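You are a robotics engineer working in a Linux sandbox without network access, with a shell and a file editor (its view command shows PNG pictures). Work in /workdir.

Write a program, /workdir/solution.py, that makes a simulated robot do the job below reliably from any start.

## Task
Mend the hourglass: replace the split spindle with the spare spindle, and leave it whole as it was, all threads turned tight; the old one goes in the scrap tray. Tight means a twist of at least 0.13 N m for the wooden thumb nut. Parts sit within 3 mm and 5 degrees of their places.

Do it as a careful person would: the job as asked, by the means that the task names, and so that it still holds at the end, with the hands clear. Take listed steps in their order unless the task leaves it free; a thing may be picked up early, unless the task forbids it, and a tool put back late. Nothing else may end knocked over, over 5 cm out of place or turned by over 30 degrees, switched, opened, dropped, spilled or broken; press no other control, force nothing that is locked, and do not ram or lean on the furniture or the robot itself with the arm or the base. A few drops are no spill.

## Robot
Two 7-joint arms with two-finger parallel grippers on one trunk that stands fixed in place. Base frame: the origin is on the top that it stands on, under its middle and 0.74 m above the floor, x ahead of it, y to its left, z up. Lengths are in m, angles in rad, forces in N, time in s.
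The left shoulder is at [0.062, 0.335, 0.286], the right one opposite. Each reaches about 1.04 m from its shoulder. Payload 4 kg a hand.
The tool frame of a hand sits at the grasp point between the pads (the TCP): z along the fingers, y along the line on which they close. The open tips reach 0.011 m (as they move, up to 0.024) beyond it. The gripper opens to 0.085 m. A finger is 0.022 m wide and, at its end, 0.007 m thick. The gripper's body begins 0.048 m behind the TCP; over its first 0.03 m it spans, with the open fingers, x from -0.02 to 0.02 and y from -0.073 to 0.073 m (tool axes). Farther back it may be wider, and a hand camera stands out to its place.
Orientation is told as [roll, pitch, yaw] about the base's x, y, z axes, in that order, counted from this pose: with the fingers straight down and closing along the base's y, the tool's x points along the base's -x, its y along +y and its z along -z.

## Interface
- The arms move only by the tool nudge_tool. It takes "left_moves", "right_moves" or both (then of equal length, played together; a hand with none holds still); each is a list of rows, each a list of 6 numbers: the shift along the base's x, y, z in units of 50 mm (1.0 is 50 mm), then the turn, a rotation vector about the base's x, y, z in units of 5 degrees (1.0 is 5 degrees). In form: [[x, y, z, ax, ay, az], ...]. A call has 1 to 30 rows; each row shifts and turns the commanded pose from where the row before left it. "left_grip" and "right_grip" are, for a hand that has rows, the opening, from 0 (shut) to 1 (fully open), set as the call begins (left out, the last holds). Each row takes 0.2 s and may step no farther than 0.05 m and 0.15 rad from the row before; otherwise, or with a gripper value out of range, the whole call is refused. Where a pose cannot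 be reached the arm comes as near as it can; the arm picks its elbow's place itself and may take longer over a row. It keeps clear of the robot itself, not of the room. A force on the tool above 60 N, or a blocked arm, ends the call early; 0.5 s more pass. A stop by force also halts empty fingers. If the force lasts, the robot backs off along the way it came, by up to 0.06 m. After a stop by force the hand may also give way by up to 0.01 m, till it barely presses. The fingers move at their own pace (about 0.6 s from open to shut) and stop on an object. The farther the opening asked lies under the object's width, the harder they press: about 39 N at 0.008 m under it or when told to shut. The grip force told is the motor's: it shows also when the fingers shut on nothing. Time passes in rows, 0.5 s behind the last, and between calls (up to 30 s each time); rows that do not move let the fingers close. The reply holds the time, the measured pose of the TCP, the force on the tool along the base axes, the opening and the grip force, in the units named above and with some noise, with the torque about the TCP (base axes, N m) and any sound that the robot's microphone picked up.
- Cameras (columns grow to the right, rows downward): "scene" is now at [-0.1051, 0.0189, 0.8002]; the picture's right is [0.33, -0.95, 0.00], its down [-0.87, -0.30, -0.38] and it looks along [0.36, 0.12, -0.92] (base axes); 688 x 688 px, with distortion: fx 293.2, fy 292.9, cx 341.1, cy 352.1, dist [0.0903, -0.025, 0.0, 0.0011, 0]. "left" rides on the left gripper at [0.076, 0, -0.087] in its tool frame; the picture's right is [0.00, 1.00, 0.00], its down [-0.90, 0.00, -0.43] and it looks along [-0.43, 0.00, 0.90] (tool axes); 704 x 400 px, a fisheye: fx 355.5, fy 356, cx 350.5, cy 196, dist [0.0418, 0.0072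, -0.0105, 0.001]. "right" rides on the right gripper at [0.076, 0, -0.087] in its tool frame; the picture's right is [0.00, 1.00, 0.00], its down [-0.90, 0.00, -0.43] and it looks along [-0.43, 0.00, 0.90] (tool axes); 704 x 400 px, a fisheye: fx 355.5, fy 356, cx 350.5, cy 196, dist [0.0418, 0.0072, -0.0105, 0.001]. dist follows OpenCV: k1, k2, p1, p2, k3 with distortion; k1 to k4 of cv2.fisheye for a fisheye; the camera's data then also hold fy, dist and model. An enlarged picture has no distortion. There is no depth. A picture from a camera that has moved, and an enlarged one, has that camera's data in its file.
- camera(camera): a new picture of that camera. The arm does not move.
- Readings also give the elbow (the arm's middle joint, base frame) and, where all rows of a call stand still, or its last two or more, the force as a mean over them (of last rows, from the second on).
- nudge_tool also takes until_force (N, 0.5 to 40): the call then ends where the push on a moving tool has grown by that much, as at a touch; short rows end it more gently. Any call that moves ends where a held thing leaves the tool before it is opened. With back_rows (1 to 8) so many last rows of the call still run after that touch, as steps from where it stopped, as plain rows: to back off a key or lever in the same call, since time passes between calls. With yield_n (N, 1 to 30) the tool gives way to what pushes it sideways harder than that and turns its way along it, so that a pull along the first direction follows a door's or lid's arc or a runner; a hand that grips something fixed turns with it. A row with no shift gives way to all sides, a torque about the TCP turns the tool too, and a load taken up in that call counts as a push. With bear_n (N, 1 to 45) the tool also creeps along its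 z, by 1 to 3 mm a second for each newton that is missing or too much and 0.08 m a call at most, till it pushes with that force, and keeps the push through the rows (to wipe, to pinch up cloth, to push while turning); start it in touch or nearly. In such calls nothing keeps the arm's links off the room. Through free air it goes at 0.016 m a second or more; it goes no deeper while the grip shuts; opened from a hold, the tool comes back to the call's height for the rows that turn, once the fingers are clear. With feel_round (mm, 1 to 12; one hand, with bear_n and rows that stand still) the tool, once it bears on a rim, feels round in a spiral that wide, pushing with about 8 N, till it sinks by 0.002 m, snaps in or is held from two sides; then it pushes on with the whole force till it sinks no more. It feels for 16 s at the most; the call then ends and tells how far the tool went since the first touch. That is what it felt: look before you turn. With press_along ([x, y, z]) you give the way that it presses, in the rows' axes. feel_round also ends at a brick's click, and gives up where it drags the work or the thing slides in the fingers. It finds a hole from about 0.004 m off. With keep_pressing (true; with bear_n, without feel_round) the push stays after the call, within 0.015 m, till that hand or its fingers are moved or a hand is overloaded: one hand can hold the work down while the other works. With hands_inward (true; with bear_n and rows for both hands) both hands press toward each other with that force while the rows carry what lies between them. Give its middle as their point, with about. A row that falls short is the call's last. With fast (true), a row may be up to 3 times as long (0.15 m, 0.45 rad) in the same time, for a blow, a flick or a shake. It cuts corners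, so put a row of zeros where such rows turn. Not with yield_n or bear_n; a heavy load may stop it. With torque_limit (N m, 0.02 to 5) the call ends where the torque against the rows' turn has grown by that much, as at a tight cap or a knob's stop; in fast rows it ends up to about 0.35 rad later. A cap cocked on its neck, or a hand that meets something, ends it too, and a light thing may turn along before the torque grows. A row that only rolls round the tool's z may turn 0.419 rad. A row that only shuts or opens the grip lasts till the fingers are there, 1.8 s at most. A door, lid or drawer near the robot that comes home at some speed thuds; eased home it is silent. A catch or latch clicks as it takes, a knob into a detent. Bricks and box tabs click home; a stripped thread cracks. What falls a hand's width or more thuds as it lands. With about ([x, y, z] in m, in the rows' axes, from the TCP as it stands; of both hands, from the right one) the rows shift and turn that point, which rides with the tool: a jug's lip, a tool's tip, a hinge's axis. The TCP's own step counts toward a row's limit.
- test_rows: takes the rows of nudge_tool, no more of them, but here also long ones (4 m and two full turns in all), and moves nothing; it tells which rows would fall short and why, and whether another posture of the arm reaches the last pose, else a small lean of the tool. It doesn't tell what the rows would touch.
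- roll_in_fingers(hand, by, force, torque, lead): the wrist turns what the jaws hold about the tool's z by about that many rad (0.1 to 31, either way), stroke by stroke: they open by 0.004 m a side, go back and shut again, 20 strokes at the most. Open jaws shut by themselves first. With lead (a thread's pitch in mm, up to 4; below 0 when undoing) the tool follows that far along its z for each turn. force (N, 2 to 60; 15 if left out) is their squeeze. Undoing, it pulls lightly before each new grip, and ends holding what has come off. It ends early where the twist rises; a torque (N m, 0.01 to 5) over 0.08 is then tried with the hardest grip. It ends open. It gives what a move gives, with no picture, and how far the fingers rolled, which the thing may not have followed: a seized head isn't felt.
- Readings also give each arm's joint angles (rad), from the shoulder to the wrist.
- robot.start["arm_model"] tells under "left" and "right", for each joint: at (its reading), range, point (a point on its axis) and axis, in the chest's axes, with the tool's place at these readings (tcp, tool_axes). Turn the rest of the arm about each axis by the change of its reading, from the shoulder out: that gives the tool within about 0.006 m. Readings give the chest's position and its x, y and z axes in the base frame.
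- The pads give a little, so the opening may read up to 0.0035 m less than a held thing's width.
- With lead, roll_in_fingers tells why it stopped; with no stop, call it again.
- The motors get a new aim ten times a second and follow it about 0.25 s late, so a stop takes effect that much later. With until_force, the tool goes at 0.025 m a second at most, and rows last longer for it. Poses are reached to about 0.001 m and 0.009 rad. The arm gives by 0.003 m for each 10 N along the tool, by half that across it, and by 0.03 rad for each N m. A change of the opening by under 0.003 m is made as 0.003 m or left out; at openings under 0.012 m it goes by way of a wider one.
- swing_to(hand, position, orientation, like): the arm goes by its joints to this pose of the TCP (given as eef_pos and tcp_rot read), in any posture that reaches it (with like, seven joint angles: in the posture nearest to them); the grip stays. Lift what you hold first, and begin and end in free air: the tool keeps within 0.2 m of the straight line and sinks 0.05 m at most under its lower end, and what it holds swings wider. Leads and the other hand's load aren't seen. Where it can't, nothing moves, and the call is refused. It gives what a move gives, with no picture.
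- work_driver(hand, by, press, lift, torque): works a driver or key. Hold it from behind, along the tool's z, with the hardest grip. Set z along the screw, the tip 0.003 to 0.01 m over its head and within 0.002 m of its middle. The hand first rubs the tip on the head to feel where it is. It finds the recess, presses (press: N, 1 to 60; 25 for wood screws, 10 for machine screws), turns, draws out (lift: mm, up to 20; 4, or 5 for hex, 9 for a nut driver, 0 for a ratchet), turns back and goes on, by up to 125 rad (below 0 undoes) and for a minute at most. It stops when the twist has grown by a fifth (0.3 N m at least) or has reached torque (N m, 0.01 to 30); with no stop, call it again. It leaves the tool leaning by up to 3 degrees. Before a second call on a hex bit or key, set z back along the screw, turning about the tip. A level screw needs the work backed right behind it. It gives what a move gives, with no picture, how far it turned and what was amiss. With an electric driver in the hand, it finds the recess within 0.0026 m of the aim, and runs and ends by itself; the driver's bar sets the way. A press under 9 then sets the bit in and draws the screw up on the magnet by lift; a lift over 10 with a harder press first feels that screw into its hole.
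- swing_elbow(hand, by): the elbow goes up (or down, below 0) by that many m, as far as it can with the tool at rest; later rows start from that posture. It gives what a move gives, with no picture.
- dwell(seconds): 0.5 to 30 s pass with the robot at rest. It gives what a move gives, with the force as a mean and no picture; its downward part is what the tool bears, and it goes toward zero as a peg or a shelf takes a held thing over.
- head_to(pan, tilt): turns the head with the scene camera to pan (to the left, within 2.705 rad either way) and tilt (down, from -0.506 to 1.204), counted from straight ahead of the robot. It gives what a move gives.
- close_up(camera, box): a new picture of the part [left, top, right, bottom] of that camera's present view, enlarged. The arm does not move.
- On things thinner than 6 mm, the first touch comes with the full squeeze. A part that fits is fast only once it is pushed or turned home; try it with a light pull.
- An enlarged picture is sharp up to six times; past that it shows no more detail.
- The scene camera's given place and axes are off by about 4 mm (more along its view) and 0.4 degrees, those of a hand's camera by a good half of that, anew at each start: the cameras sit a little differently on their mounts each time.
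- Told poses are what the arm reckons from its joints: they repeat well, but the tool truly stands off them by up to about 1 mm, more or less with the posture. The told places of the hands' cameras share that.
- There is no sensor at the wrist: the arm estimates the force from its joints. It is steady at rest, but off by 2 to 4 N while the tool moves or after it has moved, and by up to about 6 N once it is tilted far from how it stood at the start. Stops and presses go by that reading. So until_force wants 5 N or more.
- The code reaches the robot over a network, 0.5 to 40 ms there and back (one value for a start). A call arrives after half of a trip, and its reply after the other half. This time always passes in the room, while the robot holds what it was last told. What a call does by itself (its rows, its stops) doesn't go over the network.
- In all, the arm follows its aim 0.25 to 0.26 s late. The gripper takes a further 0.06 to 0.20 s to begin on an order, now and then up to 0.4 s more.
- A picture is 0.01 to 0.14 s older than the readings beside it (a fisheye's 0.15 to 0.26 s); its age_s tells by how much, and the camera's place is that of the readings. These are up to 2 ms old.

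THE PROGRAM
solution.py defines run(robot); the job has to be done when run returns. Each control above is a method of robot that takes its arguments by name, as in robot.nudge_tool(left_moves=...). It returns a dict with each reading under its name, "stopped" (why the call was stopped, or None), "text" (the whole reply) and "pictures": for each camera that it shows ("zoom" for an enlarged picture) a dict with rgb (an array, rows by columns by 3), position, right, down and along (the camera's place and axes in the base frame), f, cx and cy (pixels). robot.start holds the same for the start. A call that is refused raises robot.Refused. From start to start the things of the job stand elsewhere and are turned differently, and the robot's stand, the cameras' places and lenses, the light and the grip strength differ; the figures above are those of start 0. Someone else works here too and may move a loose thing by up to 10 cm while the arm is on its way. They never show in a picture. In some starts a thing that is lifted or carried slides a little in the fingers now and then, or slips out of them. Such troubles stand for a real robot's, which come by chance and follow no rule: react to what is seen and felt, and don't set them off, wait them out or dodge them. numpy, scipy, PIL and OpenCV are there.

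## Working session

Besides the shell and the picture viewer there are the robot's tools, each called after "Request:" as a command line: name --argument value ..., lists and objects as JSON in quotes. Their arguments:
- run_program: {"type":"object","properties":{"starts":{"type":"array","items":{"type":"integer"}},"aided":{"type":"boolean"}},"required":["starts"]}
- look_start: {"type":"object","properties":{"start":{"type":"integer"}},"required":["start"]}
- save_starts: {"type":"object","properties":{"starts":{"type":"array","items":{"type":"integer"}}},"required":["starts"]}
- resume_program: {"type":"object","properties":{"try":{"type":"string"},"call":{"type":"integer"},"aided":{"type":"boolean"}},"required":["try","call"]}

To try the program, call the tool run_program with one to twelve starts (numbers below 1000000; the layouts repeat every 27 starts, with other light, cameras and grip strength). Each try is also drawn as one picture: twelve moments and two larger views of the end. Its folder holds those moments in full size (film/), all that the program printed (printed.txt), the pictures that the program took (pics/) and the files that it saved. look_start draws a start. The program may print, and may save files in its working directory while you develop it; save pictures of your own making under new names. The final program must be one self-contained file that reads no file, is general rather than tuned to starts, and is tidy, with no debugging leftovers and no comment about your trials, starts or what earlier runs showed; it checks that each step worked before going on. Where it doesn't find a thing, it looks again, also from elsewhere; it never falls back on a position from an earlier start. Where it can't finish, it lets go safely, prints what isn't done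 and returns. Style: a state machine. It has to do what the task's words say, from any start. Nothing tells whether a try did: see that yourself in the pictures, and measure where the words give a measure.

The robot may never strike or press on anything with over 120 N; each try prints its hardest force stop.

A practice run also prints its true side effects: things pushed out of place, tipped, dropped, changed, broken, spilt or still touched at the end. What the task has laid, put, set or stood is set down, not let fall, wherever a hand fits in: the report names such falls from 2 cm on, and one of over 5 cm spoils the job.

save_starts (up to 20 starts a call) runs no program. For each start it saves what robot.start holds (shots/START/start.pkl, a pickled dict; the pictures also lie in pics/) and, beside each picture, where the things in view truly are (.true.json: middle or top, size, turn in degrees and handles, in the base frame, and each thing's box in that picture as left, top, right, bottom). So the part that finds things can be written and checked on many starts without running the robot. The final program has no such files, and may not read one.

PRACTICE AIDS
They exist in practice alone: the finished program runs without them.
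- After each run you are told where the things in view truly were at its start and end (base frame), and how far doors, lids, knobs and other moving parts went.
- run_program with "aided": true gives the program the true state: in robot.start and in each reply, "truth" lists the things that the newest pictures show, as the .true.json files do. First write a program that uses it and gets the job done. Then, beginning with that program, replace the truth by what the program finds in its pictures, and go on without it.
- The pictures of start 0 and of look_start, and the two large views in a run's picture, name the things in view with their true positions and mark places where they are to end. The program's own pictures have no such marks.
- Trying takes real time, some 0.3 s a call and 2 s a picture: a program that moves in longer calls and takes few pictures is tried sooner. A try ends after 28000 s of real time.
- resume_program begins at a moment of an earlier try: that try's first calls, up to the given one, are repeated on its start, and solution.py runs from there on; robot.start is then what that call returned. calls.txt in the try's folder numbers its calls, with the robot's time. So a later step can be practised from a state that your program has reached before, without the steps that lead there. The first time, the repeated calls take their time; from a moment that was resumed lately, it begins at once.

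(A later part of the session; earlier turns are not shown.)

```bash
cd /workdir; cat src/a_head.py src/b_view.py src/c_find.py
```

```text
import enum
import itertools

import cv2
import numpy as np
from scipy.spatial.transform import Rotation

TAU = 2 * np.pi
UP = np.array([0.0, 0.0, 1.0])
SIDE = {"left": 1, "right": -1}

# The sizes of the things, and heights over the table (m).
ROD_CIRCLE = 0.047
ROD_TOP = 0.171
PLATE_RADIUS = 0.0622
PLATE_TOP = 0.162
PLATE_THICKNESS = 0.015
NUT_MIDDLE = 0.173
SPINDLE_TOP = 0.147
SPARE_TOP = 0.128
TRAY_SIZE = (0.17, 0.10, 0.03)
SPINDLE_LENGTH = 0.12
THREAD_PITCH = 0.0008
THREAD_TURNS = 6.2


def wrap(angle, period=TAU):
    return (angle + period / 2) % period - period / 2


def heading(angle):
    return np.array([np.cos(angle), np.sin(angle), 0.0])


def bearing(vector):
    return np.arctan2(vector[1], vector[0])


def at(place, z):
    return np.array([place[0], place[1], z])


def turn(vector):
    return Rotation.from_rotvec(vector).as_matrix()


def rod_places(pose, z):
    """The three rods of an hourglass whose pose is (x, y, bearing of the first rod)."""
    return [at(pose, z) + ROD_CIRCLE * heading(pose[2] + k * TAU / 3) for k in range(3)]


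# ---------------------------------------------------------------- pictures

class View:
    """An enlarged, undistorted picture with its camera. mount corrects the camera's told place."""

    def __init__(self, picture, mount=np.zeros(6)):
        self.rgb = cv2.GaussianBlur(picture["rgb"].astype(np.float32), (0, 0), 1.0)
        self.told_place = np.array(picture["position"], float)
        self.told_axes = Rotation.from_matrix(
            np.array([picture["right"], picture["down"], picture["along"]], float).T).as_matrix()
        self.focal = picture["f"]
        self.centre = np.array([picture["cx"], picture["cy"]])
        self.correct(mount)

    def correct(self, mount):
        self.place = self.told_place + self.told_axes @ mount[:3]
        self.axes = self.told_axes @ turn(mount[3:])

    def project(self, points):
        local = (np.asarray(points) - self.place) @ self.axes
        return self.centre + self.focal * local[..., :2] / np.maximum(local[..., 2:], 1e-3)

    def on_level(self, pixels, z):
        """Where the rays through these pixels meet the level z."""
        flat = (np.asarray(pixels, float) - self.centre) / self.focal
        rays = np.concatenate([flat, np.ones_like(flat[..., :1])], -1) @ self.axes.T
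        return self.place + rays * (z - self.place[2]) / np.minimum(rays[..., 2:], -1e-3)

    def shows(self, pixels):
        height, width = self.rgb.shape[:2]
        return ((pixels > 1) & (pixels < [width - 2, height - 2])).all(-1)

    def sample(self, pixels, image=None):
        pixels = np.asarray(pixels, np.float32)
        return cv2.remap(self.rgb if image is None else image, pixels[..., 0], pixels[..., 1],
                         cv2.INTER_LINEAR, borderMode=cv2.BORDER_REPLICATE)


class Chart:
    """A square grid in the base frame, onto which a picture is laid at a chosen level."""

    def __init__(self, middle, half, step):
        self.step = step
        self.origin = np.array(middle[:2]) - half
        ticks = np.arange(int(2 * half / step) + 1) * step
        self.xy = self.origin + np.stack(np.meshgrid(ticks, ticks, indexing="ij"), -1)

    def lay(self, view, z, image=None):
        pixels = view.project(np.dstack([self.xy, np.full(self.xy.shape[:2], z)]))
        return view.sample(pixels, image) * (view.shows(pixels) if np.ndim(image) == 2
                                             else view.shows(pixels)[..., None])

    def mean(self, values, radius, inner=0.0):
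        """The mean of values over a disc or ring round each cell."""
        reach = int(radius / self.step) + 1
        distance = np.hypot(*np.mgrid[-reach:reach + 1, -reach:reach + 1]) * self.step
        kernel = ((distance <= radius) & (distance >= inner)).astype(np.float32)
        return cv2.filter2D(values.astype(np.float32), -1, kernel / kernel.sum())

    def shifted(self, values, offset):
        """What lies at this offset from each cell."""
        move = np.float32([[1, 0, -offset[1] / self.step], [0, 1, -offset[0] / self.step]])
        return cv2.warpAffine(values, move, values.shape[::-1])

    def peak(self, values):
        cell = np.unravel_index(np.argmax(values), values.shape)
        return self.xy[cell], cell


def tints(rgb, grey):
    """Red over green, green over blue and brightness, as logarithms, against the table's colour."""
    level = np.log((rgb + 6) / (grey + 6))
    return level[..., 0] - level[..., 1], level[..., 1] - level[..., 2], level[..., 1]


def ramp(values, low, high):
    return np.clip((values - low) / (high - low), 0, 1).astype(np.float32)


def cherry(rgb, grey):
    """How much each pixel looks like the orange wood of the nuts and the sound spindles."""
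    red, yellow, _ = tints(rgb, grey)
    return ramp(red, 0.15, 0.4) * ramp(yellow, 0.15, 0.45)


def brass(rgb, grey):
    red, yellow, _ = tints(rgb, grey)
    return ramp(yellow - red, 0.3, 0.6) * ramp(yellow, 0.4, 0.7)


def table_colour(view, middle=(0.08, 0.0), half=0.22):
    """The commonest colour on the table's level round a place."""
    colours = Chart(middle, half, 0.006).lay(view, 0.0).reshape(-1, 3)
    colours = colours[colours.min(1) > 20]
    levels = np.log(colours)
    features = np.column_stack([levels[:, 0] - levels[:, 1], levels[:, 1] - levels[:, 2], levels[:, 1] / 4])
    probes = features[::max(1, len(features) // 200)]
    near = np.linalg.norm(features[None] - probes[:, None], axis=2) < 0.05
    return np.median(colours[near[np.argmax(near.sum(1))]], axis=0)


def nut_marks(view, grey, chart, foot):
    """How well each cell looks like the place of a nut that stands at this height."""
    wood = chart.lay(view, foot + 0.013, cherry(view.rgb, grey))
    return chart.mean(wood, 0.0095) - chart.mean(wood, 0.018, 0.013)


def rod_marks(view, grey, chart):
    """How well each cell looks like the place of a bare rod's end."""
    metal = brass(view.rgb, grey)
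    shaft = np.mean([chart.lay(view, ROD_TOP - depth, metal) for depth in (0.002, 0.007)], axis=0)
    return chart.mean(shaft, 0.0025) - chart.mean(shaft, 0.009, 0.006) \
        - 0.5 * chart.mean(chart.lay(view, ROD_TOP + 0.01, metal), 0.0025)


def find_hourglass(view, grey, guess, half, step, nuts=(0, 1, 2)):
    """The pose of the hourglass from these nuts and the other rods' ends, and how well they show (0 to 1)."""
    chart = Chart(guess, half, step)
    nut_map, rod_map = nut_marks(view, grey, chart, PLATE_TOP), rod_marks(view, grey, chart)
    best = (0.0, np.array(guess))
    for angle in guess[2] + np.radians(np.arange(-60, 60, 2.0)):
        three = np.array([chart.shifted(nut_map if k in nuts else rod_map, rod)
                          for k, rod in enumerate(rod_places((0, 0, angle), 0))])
        score = np.sqrt(np.maximum(three.min(0), 0) * np.maximum(three.mean(0), 0))
        place, cell = chart.peak(score)
        if score[cell] > best[0]:
            best = (score[cell], np.array([*place, angle]))
    return best[1], best[0]


def oblong(length, width, angle, step):
    """A turned rectangle as an averaging kernel."""
    reach = int(np.hypot(length, width) / 2 / step) + 1
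    x, y = np.mgrid[-reach:reach + 1, -reach:reach + 1] * step
    along, across = x * np.cos(angle) + y * np.sin(angle), y * np.cos(angle) - x * np.sin(angle)
    kernel = ramp(length / 2 - abs(along), -step / 2, step / 2) * ramp(width / 2 - abs(across), -step / 2, step / 2)
    return kernel / kernel.sum()


def find_tray(view, grey, middle, half):
    """The tray's pose (x, y, bearing of its length) and the share of it that shows."""
    red, yellow, _ = tints(view.rgb, grey)
    chart = Chart(middle, half, 0.003)
    paint = chart.lay(view, TRAY_SIZE[2], ramp(red - yellow, 0.25, 0.4))
    best = (0.0, None)
    for angle in np.radians(np.arange(0, 180, 3)):
        score = cv2.filter2D(paint, -1, oblong(*TRAY_SIZE[:2], angle, chart.step), borderType=cv2.BORDER_CONSTANT)
        _, cell = chart.peak(score)
        if score[cell] > best[0]:
            best = (score[cell], np.array([*chart.xy[score > 0.995 * score[cell]].mean(0), angle]))
    return best[1], best[0]


def find_spare(view, grey, middle, half, step):
    """Where an upright cherry spindle stands in a yellow block, and how well that shows."""
    red, yellow, bright = tints(view.rgb, grey)
    chart = Chart(middle, half, step)
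    block = ramp(yellow - red, 0.04, 0.12) * ramp(yellow, 0.18, 0.28) * ramp(bright, -0.6, -0.3)
    wood = ramp(red, 0.15, 0.3) * ramp(yellow, 0.08, 0.2) * ramp(red - yellow, -0.12, -0.04) \
        * ramp(yellow - red, -0.45, -0.3)
    heights = np.linspace(0.03, SPARE_TOP - 0.004, 12)
    shaft = np.mean([chart.lay(view, z, wood) for z in heights], axis=0)
    slim = chart.mean(shaft, 0.004) - chart.mean(shaft, 0.016, 0.011)
    score = np.maximum(slim, 0) * np.sqrt(np.clip(chart.mean(chart.lay(view, 0.02, block), 0.04), 0, 0.3) / 0.3)
    place, cell = chart.peak(score)
    return place, score[cell]


def find_printed_sheets(view, grey):
    """Outlines, on the table's level, of the printed sheets that stand about."""
    light = view.rgb[..., 1]
    paper = cv2.morphologyEx(light, cv2.MORPH_CLOSE, np.ones((9, 9), np.uint8))
    red, yellow, _ = tints(cv2.dilate(view.rgb, np.ones((9, 9), np.uint8)), grey)
    marks = ((paper > 1.15 * grey[1]) & (light < 0.8 * paper) & (np.hypot(red, yellow) < 0.17)).astype(np.uint8)
    dense = cv2.blur(marks.astype(np.float32), (61, 61)) > 0.025
    count, labels = cv2.connectedComponents(cv2.dilate(dense.astype(np.uint8), np.ones((25, 25), np.uint8)))
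    sheets = []
    for label in range(1, count):
        rows, columns = np.nonzero((labels == label) & (marks > 0))
        if len(rows) > 300:
            printed = np.zeros_like(marks)
            cv2.fillConvexPoly(printed, cv2.convexHull(np.column_stack([columns, rows])), 1)
            near = cv2.distanceTransform(1 - printed, cv2.DIST_L2, 3) < 60
            _, patches = cv2.connectedComponents((near & (light > 1.15 * grey[1])).astype(np.uint8))
            same_sheet = np.setdiff1d(patches[printed > 0], [0])
            rows, columns = np.nonzero(np.isin(patches, same_sheet) | (printed > 0))
            hull = cv2.convexHull(np.column_stack([columns, rows]))[:, 0]
            sheets.append(view.on_level(hull, 0.0)[:, :2])
    return sheets


def find_bare_table(view, grey, chart):
    """For each cell of the chart, how far the bare table reaches round it."""
    red, yellow, bright = tints(cv2.GaussianBlur(view.rgb, (0, 0), 1.2), grey)
    steep = np.hypot(*np.gradient(bright)) > 0.035
    plain = (np.hypot(red, yellow) < 0.07) & (bright > -0.8) & (bright < 0.3) & ~steep
    bare = (chart.lay(view, 0.0, plain.astype(np.float32)) > 0.5).astype(np.uint8)
    count, labels, stats, _ = cv2.connectedComponentsWithStats(1 - bare)
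    bare[(stats[:, cv2.CC_STAT_AREA] * chart.step ** 2 < 0.008 ** 2)[labels]] = 1
    level = chart.lay(view, 0.0, bright)
    rise = chart.shifted(level, (0.006, 0)) - chart.shifted(level, (-0.006, 0))
    bare[abs(np.median(rise, axis=1)) > 0.18] = 0
    count, labels = cv2.connectedComponents(cv2.erode(bare, np.ones((3, 3), np.uint8)), connectivity=4)
    under_robot = labels[np.linalg.norm(chart.xy, axis=2) < 0.13]
    keep = [label for label in range(1, count) if (under_robot == label).sum() * chart.step ** 2 > 0.03 ** 2]
    table = np.pad(np.isin(labels, keep), 1).astype(np.uint8)
    return cv2.distanceTransform(table, cv2.DIST_L2, 5)[1:-1, 1:-1] * chart.step


def find_split(view, grey, pose):
    """Which spindle is the grey one, and by how much the next is warmer in colour."""
    red, yellow, _ = tints(view.rgb, grey)
    rim = np.array([0.0058 * heading(angle) for angle in np.arange(24) * TAU / 24])
    warmth = [np.median(view.sample(view.project(head + rim)[None], red)) for head in rod_places(pose, SPINDLE_TOP)]
    return int(np.argmin(warmth)), np.diff(np.sort(warmth))[0]


def find_lying_top(view, grey, near):
    """Where a dark brown disc of the top's size lies on the table, and how well that shows."""
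    red, _, _ = tints(view.rgb, grey)
    chart = Chart(near, 0.2, 0.002)
    wood = chart.lay(view, PLATE_THICKNESS, ramp(red, 0.04, 0.12) * ramp(-red, -0.6, -0.45))
    score = chart.mean(wood, PLATE_RADIUS - 0.004) - chart.mean(wood, PLATE_RADIUS + 0.014, PLATE_RADIUS + 0.006)
    place, cell = chart.peak(score - np.linalg.norm(chart.xy - near[:2], axis=2))
    return place, score[cell]


def find_lying_nut(view, grey, near, others):
    """Where a nut stands on the table, and how well that shows. others lists (place, radius, height) of what it is not."""
    chart = Chart(near, 0.3, 0.0015)
    score = nut_marks(view, grey, chart, 0.0)
    for place, radius, height in others:
        for shadow in view.on_level(view.project([at(place, z) for z in np.linspace(0, height, 8)]), 0.013):
            score[np.linalg.norm(chart.xy - shadow[:2], axis=2) < radius] = -1
    place, cell = chart.peak(score - np.linalg.norm(chart.xy - near[:2], axis=2))
    return place, score[cell]


def tray_filling(view, grey, tray):
    """The share of the tray's floor that something covers."""
    red, yellow, _ = tints(view.rgb, grey)
    chart = Chart(tray, 0.1, 0.002)
    other = chart.lay(view, 0.01, ramp(yellow - red, -0.3, -0.2))
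    return cv2.filter2D(other, -1, oblong(0.14, 0.08, tray[2], chart.step))[50, 50]
```

```bash
cd /workdir; cat src/d_fit.py src/e_space.py
```

```text
# ---------------------------------------------------------------- outlines

class Shape:
    """Points all over a convex turned part, from (radius, height) pairs.

    With stem, the first pair is no end of the part: it only tells which way the part goes on.
    """

    def __init__(self, *profile, stem=False):
        self.points = np.array([at(radius * heading(a), z) for radius, z in profile for a in np.arange(72) * TAU / 72])
        self.stem = 72 * stem

    def outline(self, view, origin):
        """The points that lie on the part's outline in a view, and the outward normals there."""
        normals = np.array([heading(a)[:2] for a in np.arange(48) * TAU / 48])
        chosen = np.argmax(view.project(origin + self.points) @ normals.T, axis=0)
        return self.points[chosen[chosen >= self.stem]], normals[chosen >= self.stem]


NUT = Shape((0.0083, 0.0), (0.0104, 0.004), (0.0109, 0.008), (0.01085, 0.012), (0.0105, 0.015), (0.009, 0.018),
            (0.0065, 0.02), (0.002, 0.0215))
KNOB = Shape((0.01285, 0.006), (0.0129, 0.009), (0.0133, 0.012), (0.009, 0.014), (0.004, 0.0155))
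PLATE = Shape((0.0622, -0.008), (0.0619, -0.0052), (0.0582, 0.0))
COUNTERSINK = Shape((0.0038, 0.0))
BORE = Shape((0.0028, -0.001))
ROD_END = Shape((0.0025, -0.012), (0.0025, -0.0013), (0.0017, -0.0005), stem=True)
SPINDLE_HEAD = Shape((0.0075, 0.0))
SPINDLE_FOOT = Shape((0.0075, 0.02), (0.0075, 0.0), stem=True)


def edge_strength(view, pixels, normals):
    """How plainly a colour edge runs across each normal (0 to 1)."""
    down, right = np.gradient(np.sqrt(cv2.GaussianBlur(view.rgb, (0, 0), 1.5) + 10), axis=(0, 1))
    products = np.dstack([(right * right).sum(2), (right * down).sum(2), (down * down).sum(2)])
    xx, xy, yy = np.moveaxis(view.sample(pixels, products), -1, 0)
    across = xx * normals[:, 0] ** 2 + 2 * xy * normals[:, 0] * normals[:, 1] + yy * normals[:, 1] ** 2
    return ramp(np.sqrt(abs(across)) - np.sqrt(abs(xx + yy - across)), 0.01, 0.16) * view.shows(pixels)


def edges_near(view, pixels, normals, reach):
    """The strongest colour edge within reach along each normal: its offset and its strength."""
    offsets = np.arange(-reach - 1, reach + 1.01, 0.5)
    sideways = normals[:, ::-1] * [1, -1]
    colours = np.mean([view.sample(pixels[:, None] + shift * sideways[:, None] + offsets[:, None] * normals[:, None])
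                       for shift in (-1.5, 0, 1.5)], axis=0)
    slope = np.linalg.norm(np.gradient(np.sqrt(colours + 10), 0.5, axis=1), axis=2)
    best = 2 + np.argmax((slope * (1 - 0.5 * (offsets / (reach + 1)) ** 2))[:, 2:-2], axis=1)
    before, peak, after = (slope[np.arange(len(best)), best + k] for k in (-1, 0, 1))
    between = np.clip(0.5 * (before - after) / np.minimum(before - 2 * peak + after, -1e-6), -1, 1)
    crest = (peak >= before) & (peak >= after) & view.shows(pixels)
    return offsets[best] + 0.5 * between, ramp(peak, 0.04, 0.2) * crest


def adjust(misses, steps, weights, scale):
    """Robust Gauss-Newton steps on parameters that count in units of their spread and are drawn toward zero."""
    for _ in range(4):
        miss = misses(steps)
        slopes = np.array([(misses(steps + change) - miss) * 100 for change in np.eye(len(steps)) / 100])
        pull = slopes * weights / (1 + (miss / scale) ** 2)
        steps = steps - np.linalg.solve(pull @ slopes.T + np.eye(len(steps)), pull @ miss + steps)
    return steps


def fit_outlines(sights, guess, spread, start=None):
    """Adjusts parameters until the parts' outlines lie on edges in the pictures.

    sights(parameters) lists (view, shape, its origin); spread tells how far each parameter may be off the guess.
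    Returns the parameters and, for each part, the share of its outline that lies on an edge.
    """
    def misses(steps):
        return [(view.project(origin + points) * normals).sum(1) - edge
                for (view, _, origin), (points, normals, edge, _) in zip(sights(guess + steps * spread), marks)]

    guess, spread = np.array(guess, float), np.array(spread, float)
    steps = np.zeros(len(guess)) if start is None else (start - guess) / spread
    for reach in (5, 3.5, 2.5, 2.5):
        marks = []
        for view, shape, origin in sights(guess + steps * spread):
            points, normals = shape.outline(view, origin)
            pixels = view.project(origin + points)
            offsets, weights = edges_near(view, pixels, normals, reach)
            marks.append((points, normals, (pixels * normals).sum(1) + offsets, weights))
        weights = np.concatenate([mark[3] for mark in marks])
        steps = adjust(lambda steps: np.concatenate(misses(steps)), steps, (weights / 2.5) ** 2, 0.35 * reach)
    shares = [np.mean((abs(miss) < 2) & (mark[3] > 0.2)) for miss, mark in zip(misses(steps), marks)]
    return guess + steps * spread, np.array(shares)


def match_outlines(view, parts, guess, spans):
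    """Searches a grid of parameters, this far round a guess, for the best outlines, and then fits them.

    parts(parameters) lists (shape, its origin).
    """
    guess, spans = np.array(guess, float), np.array(spans, float)
    outlines = [shape.outline(view, origin) for shape, origin in parts(guess)]

    def pixels(values):
        return np.vstack([view.project(origin + points) for (_, origin), (points, _) in zip(parts(values), outlines)])

    slopes = np.array([(pixels(guess + change) - pixels(guess - change)) / 2 for change in np.diag(spans)])
    counts = np.clip(np.linalg.norm(slopes, axis=2).max(1) / 2.5, 1, 14 if len(guess) > 2 else 60).astype(int)
    grid = np.array(list(itertools.product(*[np.linspace(-1, 1, 2 * count + 1) for count in counts])))
    strength = edge_strength(view, pixels(guess) + np.tensordot(grid, slopes, 1), np.vstack([n for _, n in outlines]))
    best = guess + spans * grid[np.argmax(strength.mean(1) * (1 - 0.1 * (grid ** 2).mean(1)))]
    return fit_outlines(lambda values: [(view, *part) for part in parts(values)], best, spans)


def rod_parts(pose, nuts):
    """What shows on each rod: its bare end or its nut. nuts maps rods to the heights of their nuts' feet."""
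    return [(NUT, at(rod, nuts[k])) if k in nuts else (ROD_END, rod) for k, rod in enumerate(rod_places(pose, ROD_TOP))]


def top_parts(pose, z):
    return [(PLATE, at(pose, z)), (KNOB, at(pose, z))]


def hole_parts(pose, z):
    return [(shape, hole) for hole in rod_places(pose, z) for shape in (COUNTERSINK, BORE)]


def head_parts(place):
    """The upper end of the spare in its block."""
    return [(shape, at(place, SPARE_TOP)) for shape in (SPINDLE_HEAD, COUNTERSINK, BORE)]


def fit_heights(view, pose):
    """How high each nut stands over the top, and the share of its outline that shows."""
    def sights(values):
        nuts = [(NUT, rod + height * UP) for rod, height in zip(rod_places(values, PLATE_TOP), values[3:])]
        return [(view, *part) for part in nuts + top_parts(values, PLATE_TOP)]

    values, shares = fit_outlines(sights, [*pose, 0, 0, 0], [0.003, 0.003, 0.05, 0.004, 0.004, 0.004])
    return values[3:], shares[:3]


def fit_mount(views, grey, pose):
    """The hourglass's pose and the camera's mount, from views of the nuts from several sides.

    Also returns the share of the outlines that lie on edges.
    """
    def parts(pose):
        return rod_parts(pose, dict.fromkeys(range(3), PLATE_TOP)) + top_parts(pose, PLATE_TOP)

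    def mounted(values):
        for view in views:
            view.correct(values[3:])
        return views

    def misses(steps):
        values = guess + steps * spread
        nuts = rod_places(values, NUT_MIDDLE)
        return np.ravel([view.project(nuts) - mark for view, mark in zip(mounted(values), marks)])

    spread = np.array([0.005, 0.005, 0.05, 0.002, 0.002, 0.003, 0.004, 0.004, 0.004])
    guess, marks = np.r_[pose, np.zeros(6)], []
    for view in mounted(guess):
        rough, _ = find_hourglass(view, grey, pose, 0.08, 0.001)
        places = [match_outlines(view, lambda place: [(NUT, at(place, PLATE_TOP))], rod[:2], [0.007] * 2)[0]
                  for rod in rod_places(rough, 0)]
        marks.append(view.project([at(place, NUT_MIDDLE) for place in places]))
    steps = adjust(misses, adjust(misses, np.zeros(9), 0.4, 30), 0.4, 3)
    values, shares = fit_outlines(lambda values: [(view, *part) for view in mounted(values) for part in parts(values)],
                                  guess, spread, guess + steps * spread)
    return values[:3], values[3:], shares.mean()


# ---------------------------------------------------------------- room to move
# A pose is [x, y, z, lean about x, lean about y, roll]; roll is the bearing of the hand's camera.

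UPPER_ARM, FOREARM, HAND_LENGTH = 0.4208, 0.3144, 0.3095
LOWEST_JOINTS = np.array([-2.9, -2.1, -1.0, 0.2, -2.6, 0.1, -2.86])
HIGHEST_JOINTS = np.array([2.9, 2.1, 1.0, 2.48, 2.6, 1.98, 2.86])
TRAVEL_HEIGHT = 0.35
WALLS = (-0.32, 0.56)       # a wall may stand behind either long edge of the table


def shoulder(hand):
    return np.array([0.06, 0.33 * SIDE[hand], 0.2857])


def upright(place, z, roll):
    return np.array([place[0], place[1], z, 0.0, 0.0, roll])


def leaning(place, toward, lean, roll):
    """A pose with the wrist leaning out toward a bearing."""
    return np.array([*place, -lean * np.sin(toward), lean * np.cos(toward), roll])


def raised(pose, z):
    return np.array([*pose[:2], z, *pose[3:]])


def moved(pose, shift=(0, 0, 0), roll=0.0):
    return pose + [*shift, 0, 0, roll]


def tool_axes(poses):
    poses = np.asarray(poses)
    return turn(poses[..., 3:] * [1, 1, 0]) @ turn(poses[..., 3:] * [0, 0, 1]) @ np.diag([1.0, -1.0, -1.0])


def middle_roll(hand, place):
    """The roll that leaves the wrist midway between its stops."""
    return bearing(np.asarray(place[:2]) - shoulder(hand)[:2])


def within_stops(hand, place, roll):
    return middle_roll(hand, place) + wrap(roll - middle_roll(hand, place))


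def between(start, end, step, angle_step):
    """Evenly spaced poses after start, up to end."""
    change = end - start
    turned = np.linalg.norm(change[3:5]) + abs(change[5])
    count = max(1, int(np.ceil(max(np.linalg.norm(change[:3]) / step, turned / angle_step) - 1e-6)))
    return start + change * np.arange(1, count + 1)[:, None] / count


def along(corners):
    return np.vstack([corners[0]] + [between(a, b, 0.02, 0.15) for a, b in zip(corners, corners[1:])])


def posture(hand, poses):
    """Joint angles, with the elbow straight up, and the elbow's place for each pose."""
    side, axes = SIDE[hand], tool_axes(poses)
    reach = poses[:, :3] - HAND_LENGTH * axes[:, :, 2] - shoulder(hand)
    bend = np.arccos(np.clip(((reach ** 2).sum(1) - UPPER_ARM ** 2 - FOREARM ** 2) / (2 * UPPER_ARM * FOREARM), -1, 1))
    swing = np.arctan2(reach[:, 1], reach[:, 0])
    lift = np.arctan2(np.hypot(reach[:, 0], reach[:, 1]), reach[:, 2]) \
        - np.arctan2(FOREARM * np.sin(bend), UPPER_ARM + FOREARM * np.cos(bend))
    forearm = Rotation.from_euler("ZY", np.column_stack([swing, lift + bend])).as_matrix()
    wrist = forearm.transpose(0, 2, 1) @ axes @ np.diag([-1.0, -1.0, 1.0])
    joints = np.column_stack([-side * swing, lift, 0 * lift, bend, side * np.arctan2(wrist[:, 1, 2], wrist[:, 0, 2]),
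                              np.arccos(np.clip(wrist[:, 2, 2], -1, 1)),
                              side * np.arctan2(wrist[:, 2, 1], -wrist[:, 2, 0])])
    outward = np.column_stack([np.sin(lift) * np.cos(swing), np.sin(lift) * np.sin(swing), np.cos(lift)])
    return joints, shoulder(hand) + UPPER_ARM * outward


def hand_balls(gap):
    """Balls (x, y, z, radius) in the tool frame that cover a hand, with some margin."""
    balls = [(0, 0, z, 0.055) for z in (-0.14, -0.18, -0.22, -0.26, -0.31)]
    balls += [(0, 0, -0.1, 0.048), (0.078, 0, -0.098, 0.036), (0.05, 0, -0.11, 0.03)]
    for side in (-1, 1):
        balls += [(x, side * (gap / 2 + 0.0035), z, 0.006) for x in (-0.007, 0.007) for z in (0.019, 0.009)]
        balls += [(0, side * (gap / 2 + 0.006), -0.006, 0.013), (0, side * (gap / 2 + 0.017), -0.032, 0.02),
                  (0, side * (0.03 + gap / 5), -0.064, 0.027)]
    return np.array(balls)


def arm_balls(hand, poses, gap, load=()):
    """For each pose, the middles of balls that cover the arm and what it holds; and their radii."""
    _, elbows = posture(hand, poses)
    axes, balls = tool_axes(poses), np.vstack([hand_balls(gap), np.reshape(load, (-1, 4))])
    wrists = poses[:, :3] - HAND_LENGTH * axes[:, :, 2]
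    shares = np.linspace(0, 1, 8)[:, None]
    links = [start[:, None] + shares * (elbows - start)[:, None] for start in (wrists, 0 * wrists + shoulder(hand))]
    middles = poses[:, None, :3] + balls[:, :3] @ axes.transpose(0, 2, 1)
    return np.concatenate([middles] + links, axis=1), np.r_[balls[:, 3], np.full(16, 0.055)]


def guarded_balls(hand, pose):
    """Balls that the other arm has to stay out of: the robot wants more room round the column and the shoulder."""
    (middles,), radii = arm_balls(hand, pose[None], 0.04)
    column = np.linspace(at(shoulder(hand), 0), shoulder(hand), 8)[:-1]
    return np.vstack([middles, column]), np.r_[radii[:-8], 0.072, 0.072, 0.072, 0.063, radii[-4:], np.full(7, 0.072)]


def distance_to(corners, points):
    """How far points lie outside a convex outline; below zero inside it."""
    sides = np.roll(corners, -1, axis=0) - corners
    offsets = points[..., None, :] - corners
    shares = np.clip((offsets * sides).sum(-1) / np.maximum((sides ** 2).sum(-1), 1e-12), 0, 1)
    distance = np.linalg.norm(offsets - shares[..., None] * sides, axis=-1).min(-1)
    cross = sides[:, 0] * offsets[..., 1] - sides[:, 1] * offsets[..., 0]
    return np.where((cross > 0).all(-1) | (cross < 0).all(-1), -distance, distance)


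def rectangle(pose, length, width):
    return np.array([(at(pose, 0) + a * length / 2 * heading(pose[2]) + b * width / 2 * heading(pose[2] + TAU / 4))[:2]
                     for a, b in ((1, 1), (-1, 1), (-1, -1), (1, -1))])


class Bench:
    """The table's bare places and all that stands on it, as upright prisms."""

    def __init__(self):
        self.chart = Chart((0.12, 0.0), 0.39, 0.003)
        self.bare = np.zeros(self.chart.xy.shape[:2])
        self.prisms = {}
        self.put("post bracket", rectangle((0.01, 0, 0), 0.12, 0.056), 0.0, 0.125)
        self.put("post foot", (0, 0), 0.05, 0.06)
        for k, z in enumerate(np.arange(0.12, 0.8, 0.06)):
            self.put(f"post {k}", (-0.29 * (z - 0.09), 0), 0.03, z + 0.06, z)
        for hand in SIDE:
            self.put(f"{hand} column", shoulder(hand)[:2], 0.048, 0.3)
        for k, x in enumerate(WALLS):
            self.put(f"wall {k}", rectangle((x + np.sign(x), 0, 0), 2, 4), 0.0, 2.0)

    def put(self, name, corners, radius, high, low=-1.0):
        self.prisms[name] = (np.reshape(corners, (-1, 2)), radius, low, high)

    def remove(self, prefix):
        self.prisms = {name: prism for name, prism in self.prisms.items() if not name.startswith(prefix)}

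    def put_sheet(self, name, corners, facing):
        """A standing card, which slopes away from its long edge that faces a place."""
        corners = cv2.convexHull(corners.astype(np.float32))[:, 0]
        rough = cv2.approxPolyDP(corners, 0.012, True)[:, 0]
        sides = np.roll(rough, -1, axis=0) - rough
        inward = sides[:, ::-1] * [-1, 1]
        inward *= np.sign((inward * (rough.mean(0) - rough)).sum(1, keepdims=True))
        toward = rough.mean(0) - facing[:2]
        front = np.argmax(inward @ toward)
        back = bearing(inward[front])
        for k, low in enumerate((0.0, 0.07, 0.14, 0.21)):
            middle = at(rough[front], 0) + (0.985 + low / 3) * heading(back)
            area, part = cv2.intersectConvexConvex(corners, rectangle((*middle[:2], back), 2, 3).astype(np.float32))
            if area > 0:
                self.put(f"{name} {k}", part.astype(float), 0.0, low + 0.07)

    def put_hourglass(self, pose, with_top=True):
        self.remove("hourglass")
        self.put("hourglass base", pose[:2], PLATE_RADIUS, 0.028)
        for k, (radius, low, high) in enumerate([(0.027, 0, 0.06), (0.02, 0, 0.07), (0.012, 0, 0.15),
                                                 (0.02, 0.104, 0.15), (0.027, 0.114, 0.15)]):
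            self.put(f"hourglass glass {k}", pose[:2], radius, high, low)
        for k, rod in enumerate(rod_places(pose, 0)):
            self.put(f"hourglass rod {k}", rod[:2], 0.0075, ROD_TOP + 0.013 * with_top)
        if with_top:
            self.put("hourglass top", pose[:2], PLATE_RADIUS, PLATE_TOP, SPINDLE_TOP)
            self.put("hourglass knob", pose[:2], 0.013, PLATE_TOP + 0.016, PLATE_TOP)

    def gaps(self, hand, poses, gap, other=None, load=(), ignore=()):
        """For each pose, the least room round the arm; -1 where it is out of reach.

        other is the pose of the other hand.
        """
        poses = np.atleast_2d(poses)
        joints, _ = posture(hand, poses)
        middles, radii = arm_balls(hand, poses, gap, load)
        least = np.where(((joints > LOWEST_JOINTS) & (joints < HIGHEST_JOINTS)).all(1), 1.0, -1.0)
        for name, (corners, radius, low, high) in self.prisms.items():
            if name.startswith(tuple(ignore)):
                continue
            some = slice(-16) if name == f"{hand} column" else slice(None)
            aside = distance_to(corners, middles[:, some, :2]) - radius
            above = np.maximum(middles[:, some, 2] - high, low - middles[:, some, 2])
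            away = np.hypot(np.maximum(aside, 0), np.maximum(above, 0)) + np.minimum(np.maximum(aside, above), 0)
            least = np.minimum(least, (away - radii[some]).min(1))
        if other is not None:
            other_middles, other_radii = guarded_balls(other_hand(hand), other)
            apart = np.linalg.norm(middles[:, :, None] - other_middles, axis=-1) - radii[:, None] - other_radii
            least = np.minimum(least, apart.min((1, 2)))
        return least

    def room(self, hand, corners, gap, **details):
        """The least room along a path through these poses."""
        poses = along(corners)
        joints, _ = posture(hand, poses)
        if len(poses) > 1 and abs(np.diff(joints, axis=0)).max() > 1.0:
            return -1.0
        return self.gaps(hand, poses, gap, **details).min()

    def route(self, hand, start, end, height, gap, **details):
        """Poses at this height that lead from over start to over end, straight or round the post; None if none do."""
        start, end = raised(start, height), raised(end, height)
        places = ((0.13, 0), (0.2, 0), (0.08, 0.15 * SIDE[hand]))
        rolls = ((start[5] + end[5]) / 2, within_stops(hand, (0.15, 0), 0.0))
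        for detour in [[]] + [[upright(place, height, roll)] for place in places for roll in rolls]:
            if self.room(hand, [start, *detour, end], gap, **details) > 0:
                return [start, *detour, end]
        return None

    def roll_range(self, hand, place, z, gap, **details):
        """The widest span of rolls through which an upright hand can turn at a place."""
        rolls = middle_roll(hand, place) + np.linspace(-2.65, 2.65, 29)
        free = self.gaps(hand, [upright(place, z, roll) for roll in rolls], gap, **details) > 0
        changes = np.flatnonzero(np.diff(np.r_[False, free, False])).reshape(-1, 2)
        first, past = max(changes, key=lambda span: span[1] - span[0], default=(14, 15))
        return rolls[first], rolls[past - 1]

    def grip_at(self, hand, place, z, gap, roll, **details):
        """The roomiest upright pose at a place, as near this roll as may be, and its room."""
        poses = np.array([upright(place, z, middle_roll(hand, place) + turned) for turned in np.linspace(-2.5, 2.5, 15)])
        gaps = np.minimum(self.gaps(hand, poses, gap, **details), 0.02)
        best = np.argmax(gaps - 0.001 * abs(poses[:, 5] - roll))
        return poses[best], gaps[best]

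    def spots(self, radius, near):
        """Bare places with room for a thing of this radius: near ones first, and those behind the post last."""
        places = self.chart.xy[::4, ::4][self.bare[::4, ::4] > radius]
        for name, (corners, size, low, _) in self.prisms.items():
            if low < 0.03:
                places = places[distance_to(corners, places) - size > radius]
        return places[np.argsort(np.linalg.norm(places - near[:2], axis=1) + 2 * np.maximum(0.05 - places[:, 0], 0))]


def other_hand(hand):
    return "left" if hand == "right" else "right"


def rest_pose(hand):
    place = (0.33, 0.4 * SIDE[hand])
    return upright(place, 0.45, within_stops(hand, place, -1.55 * SIDE[hand]))
```

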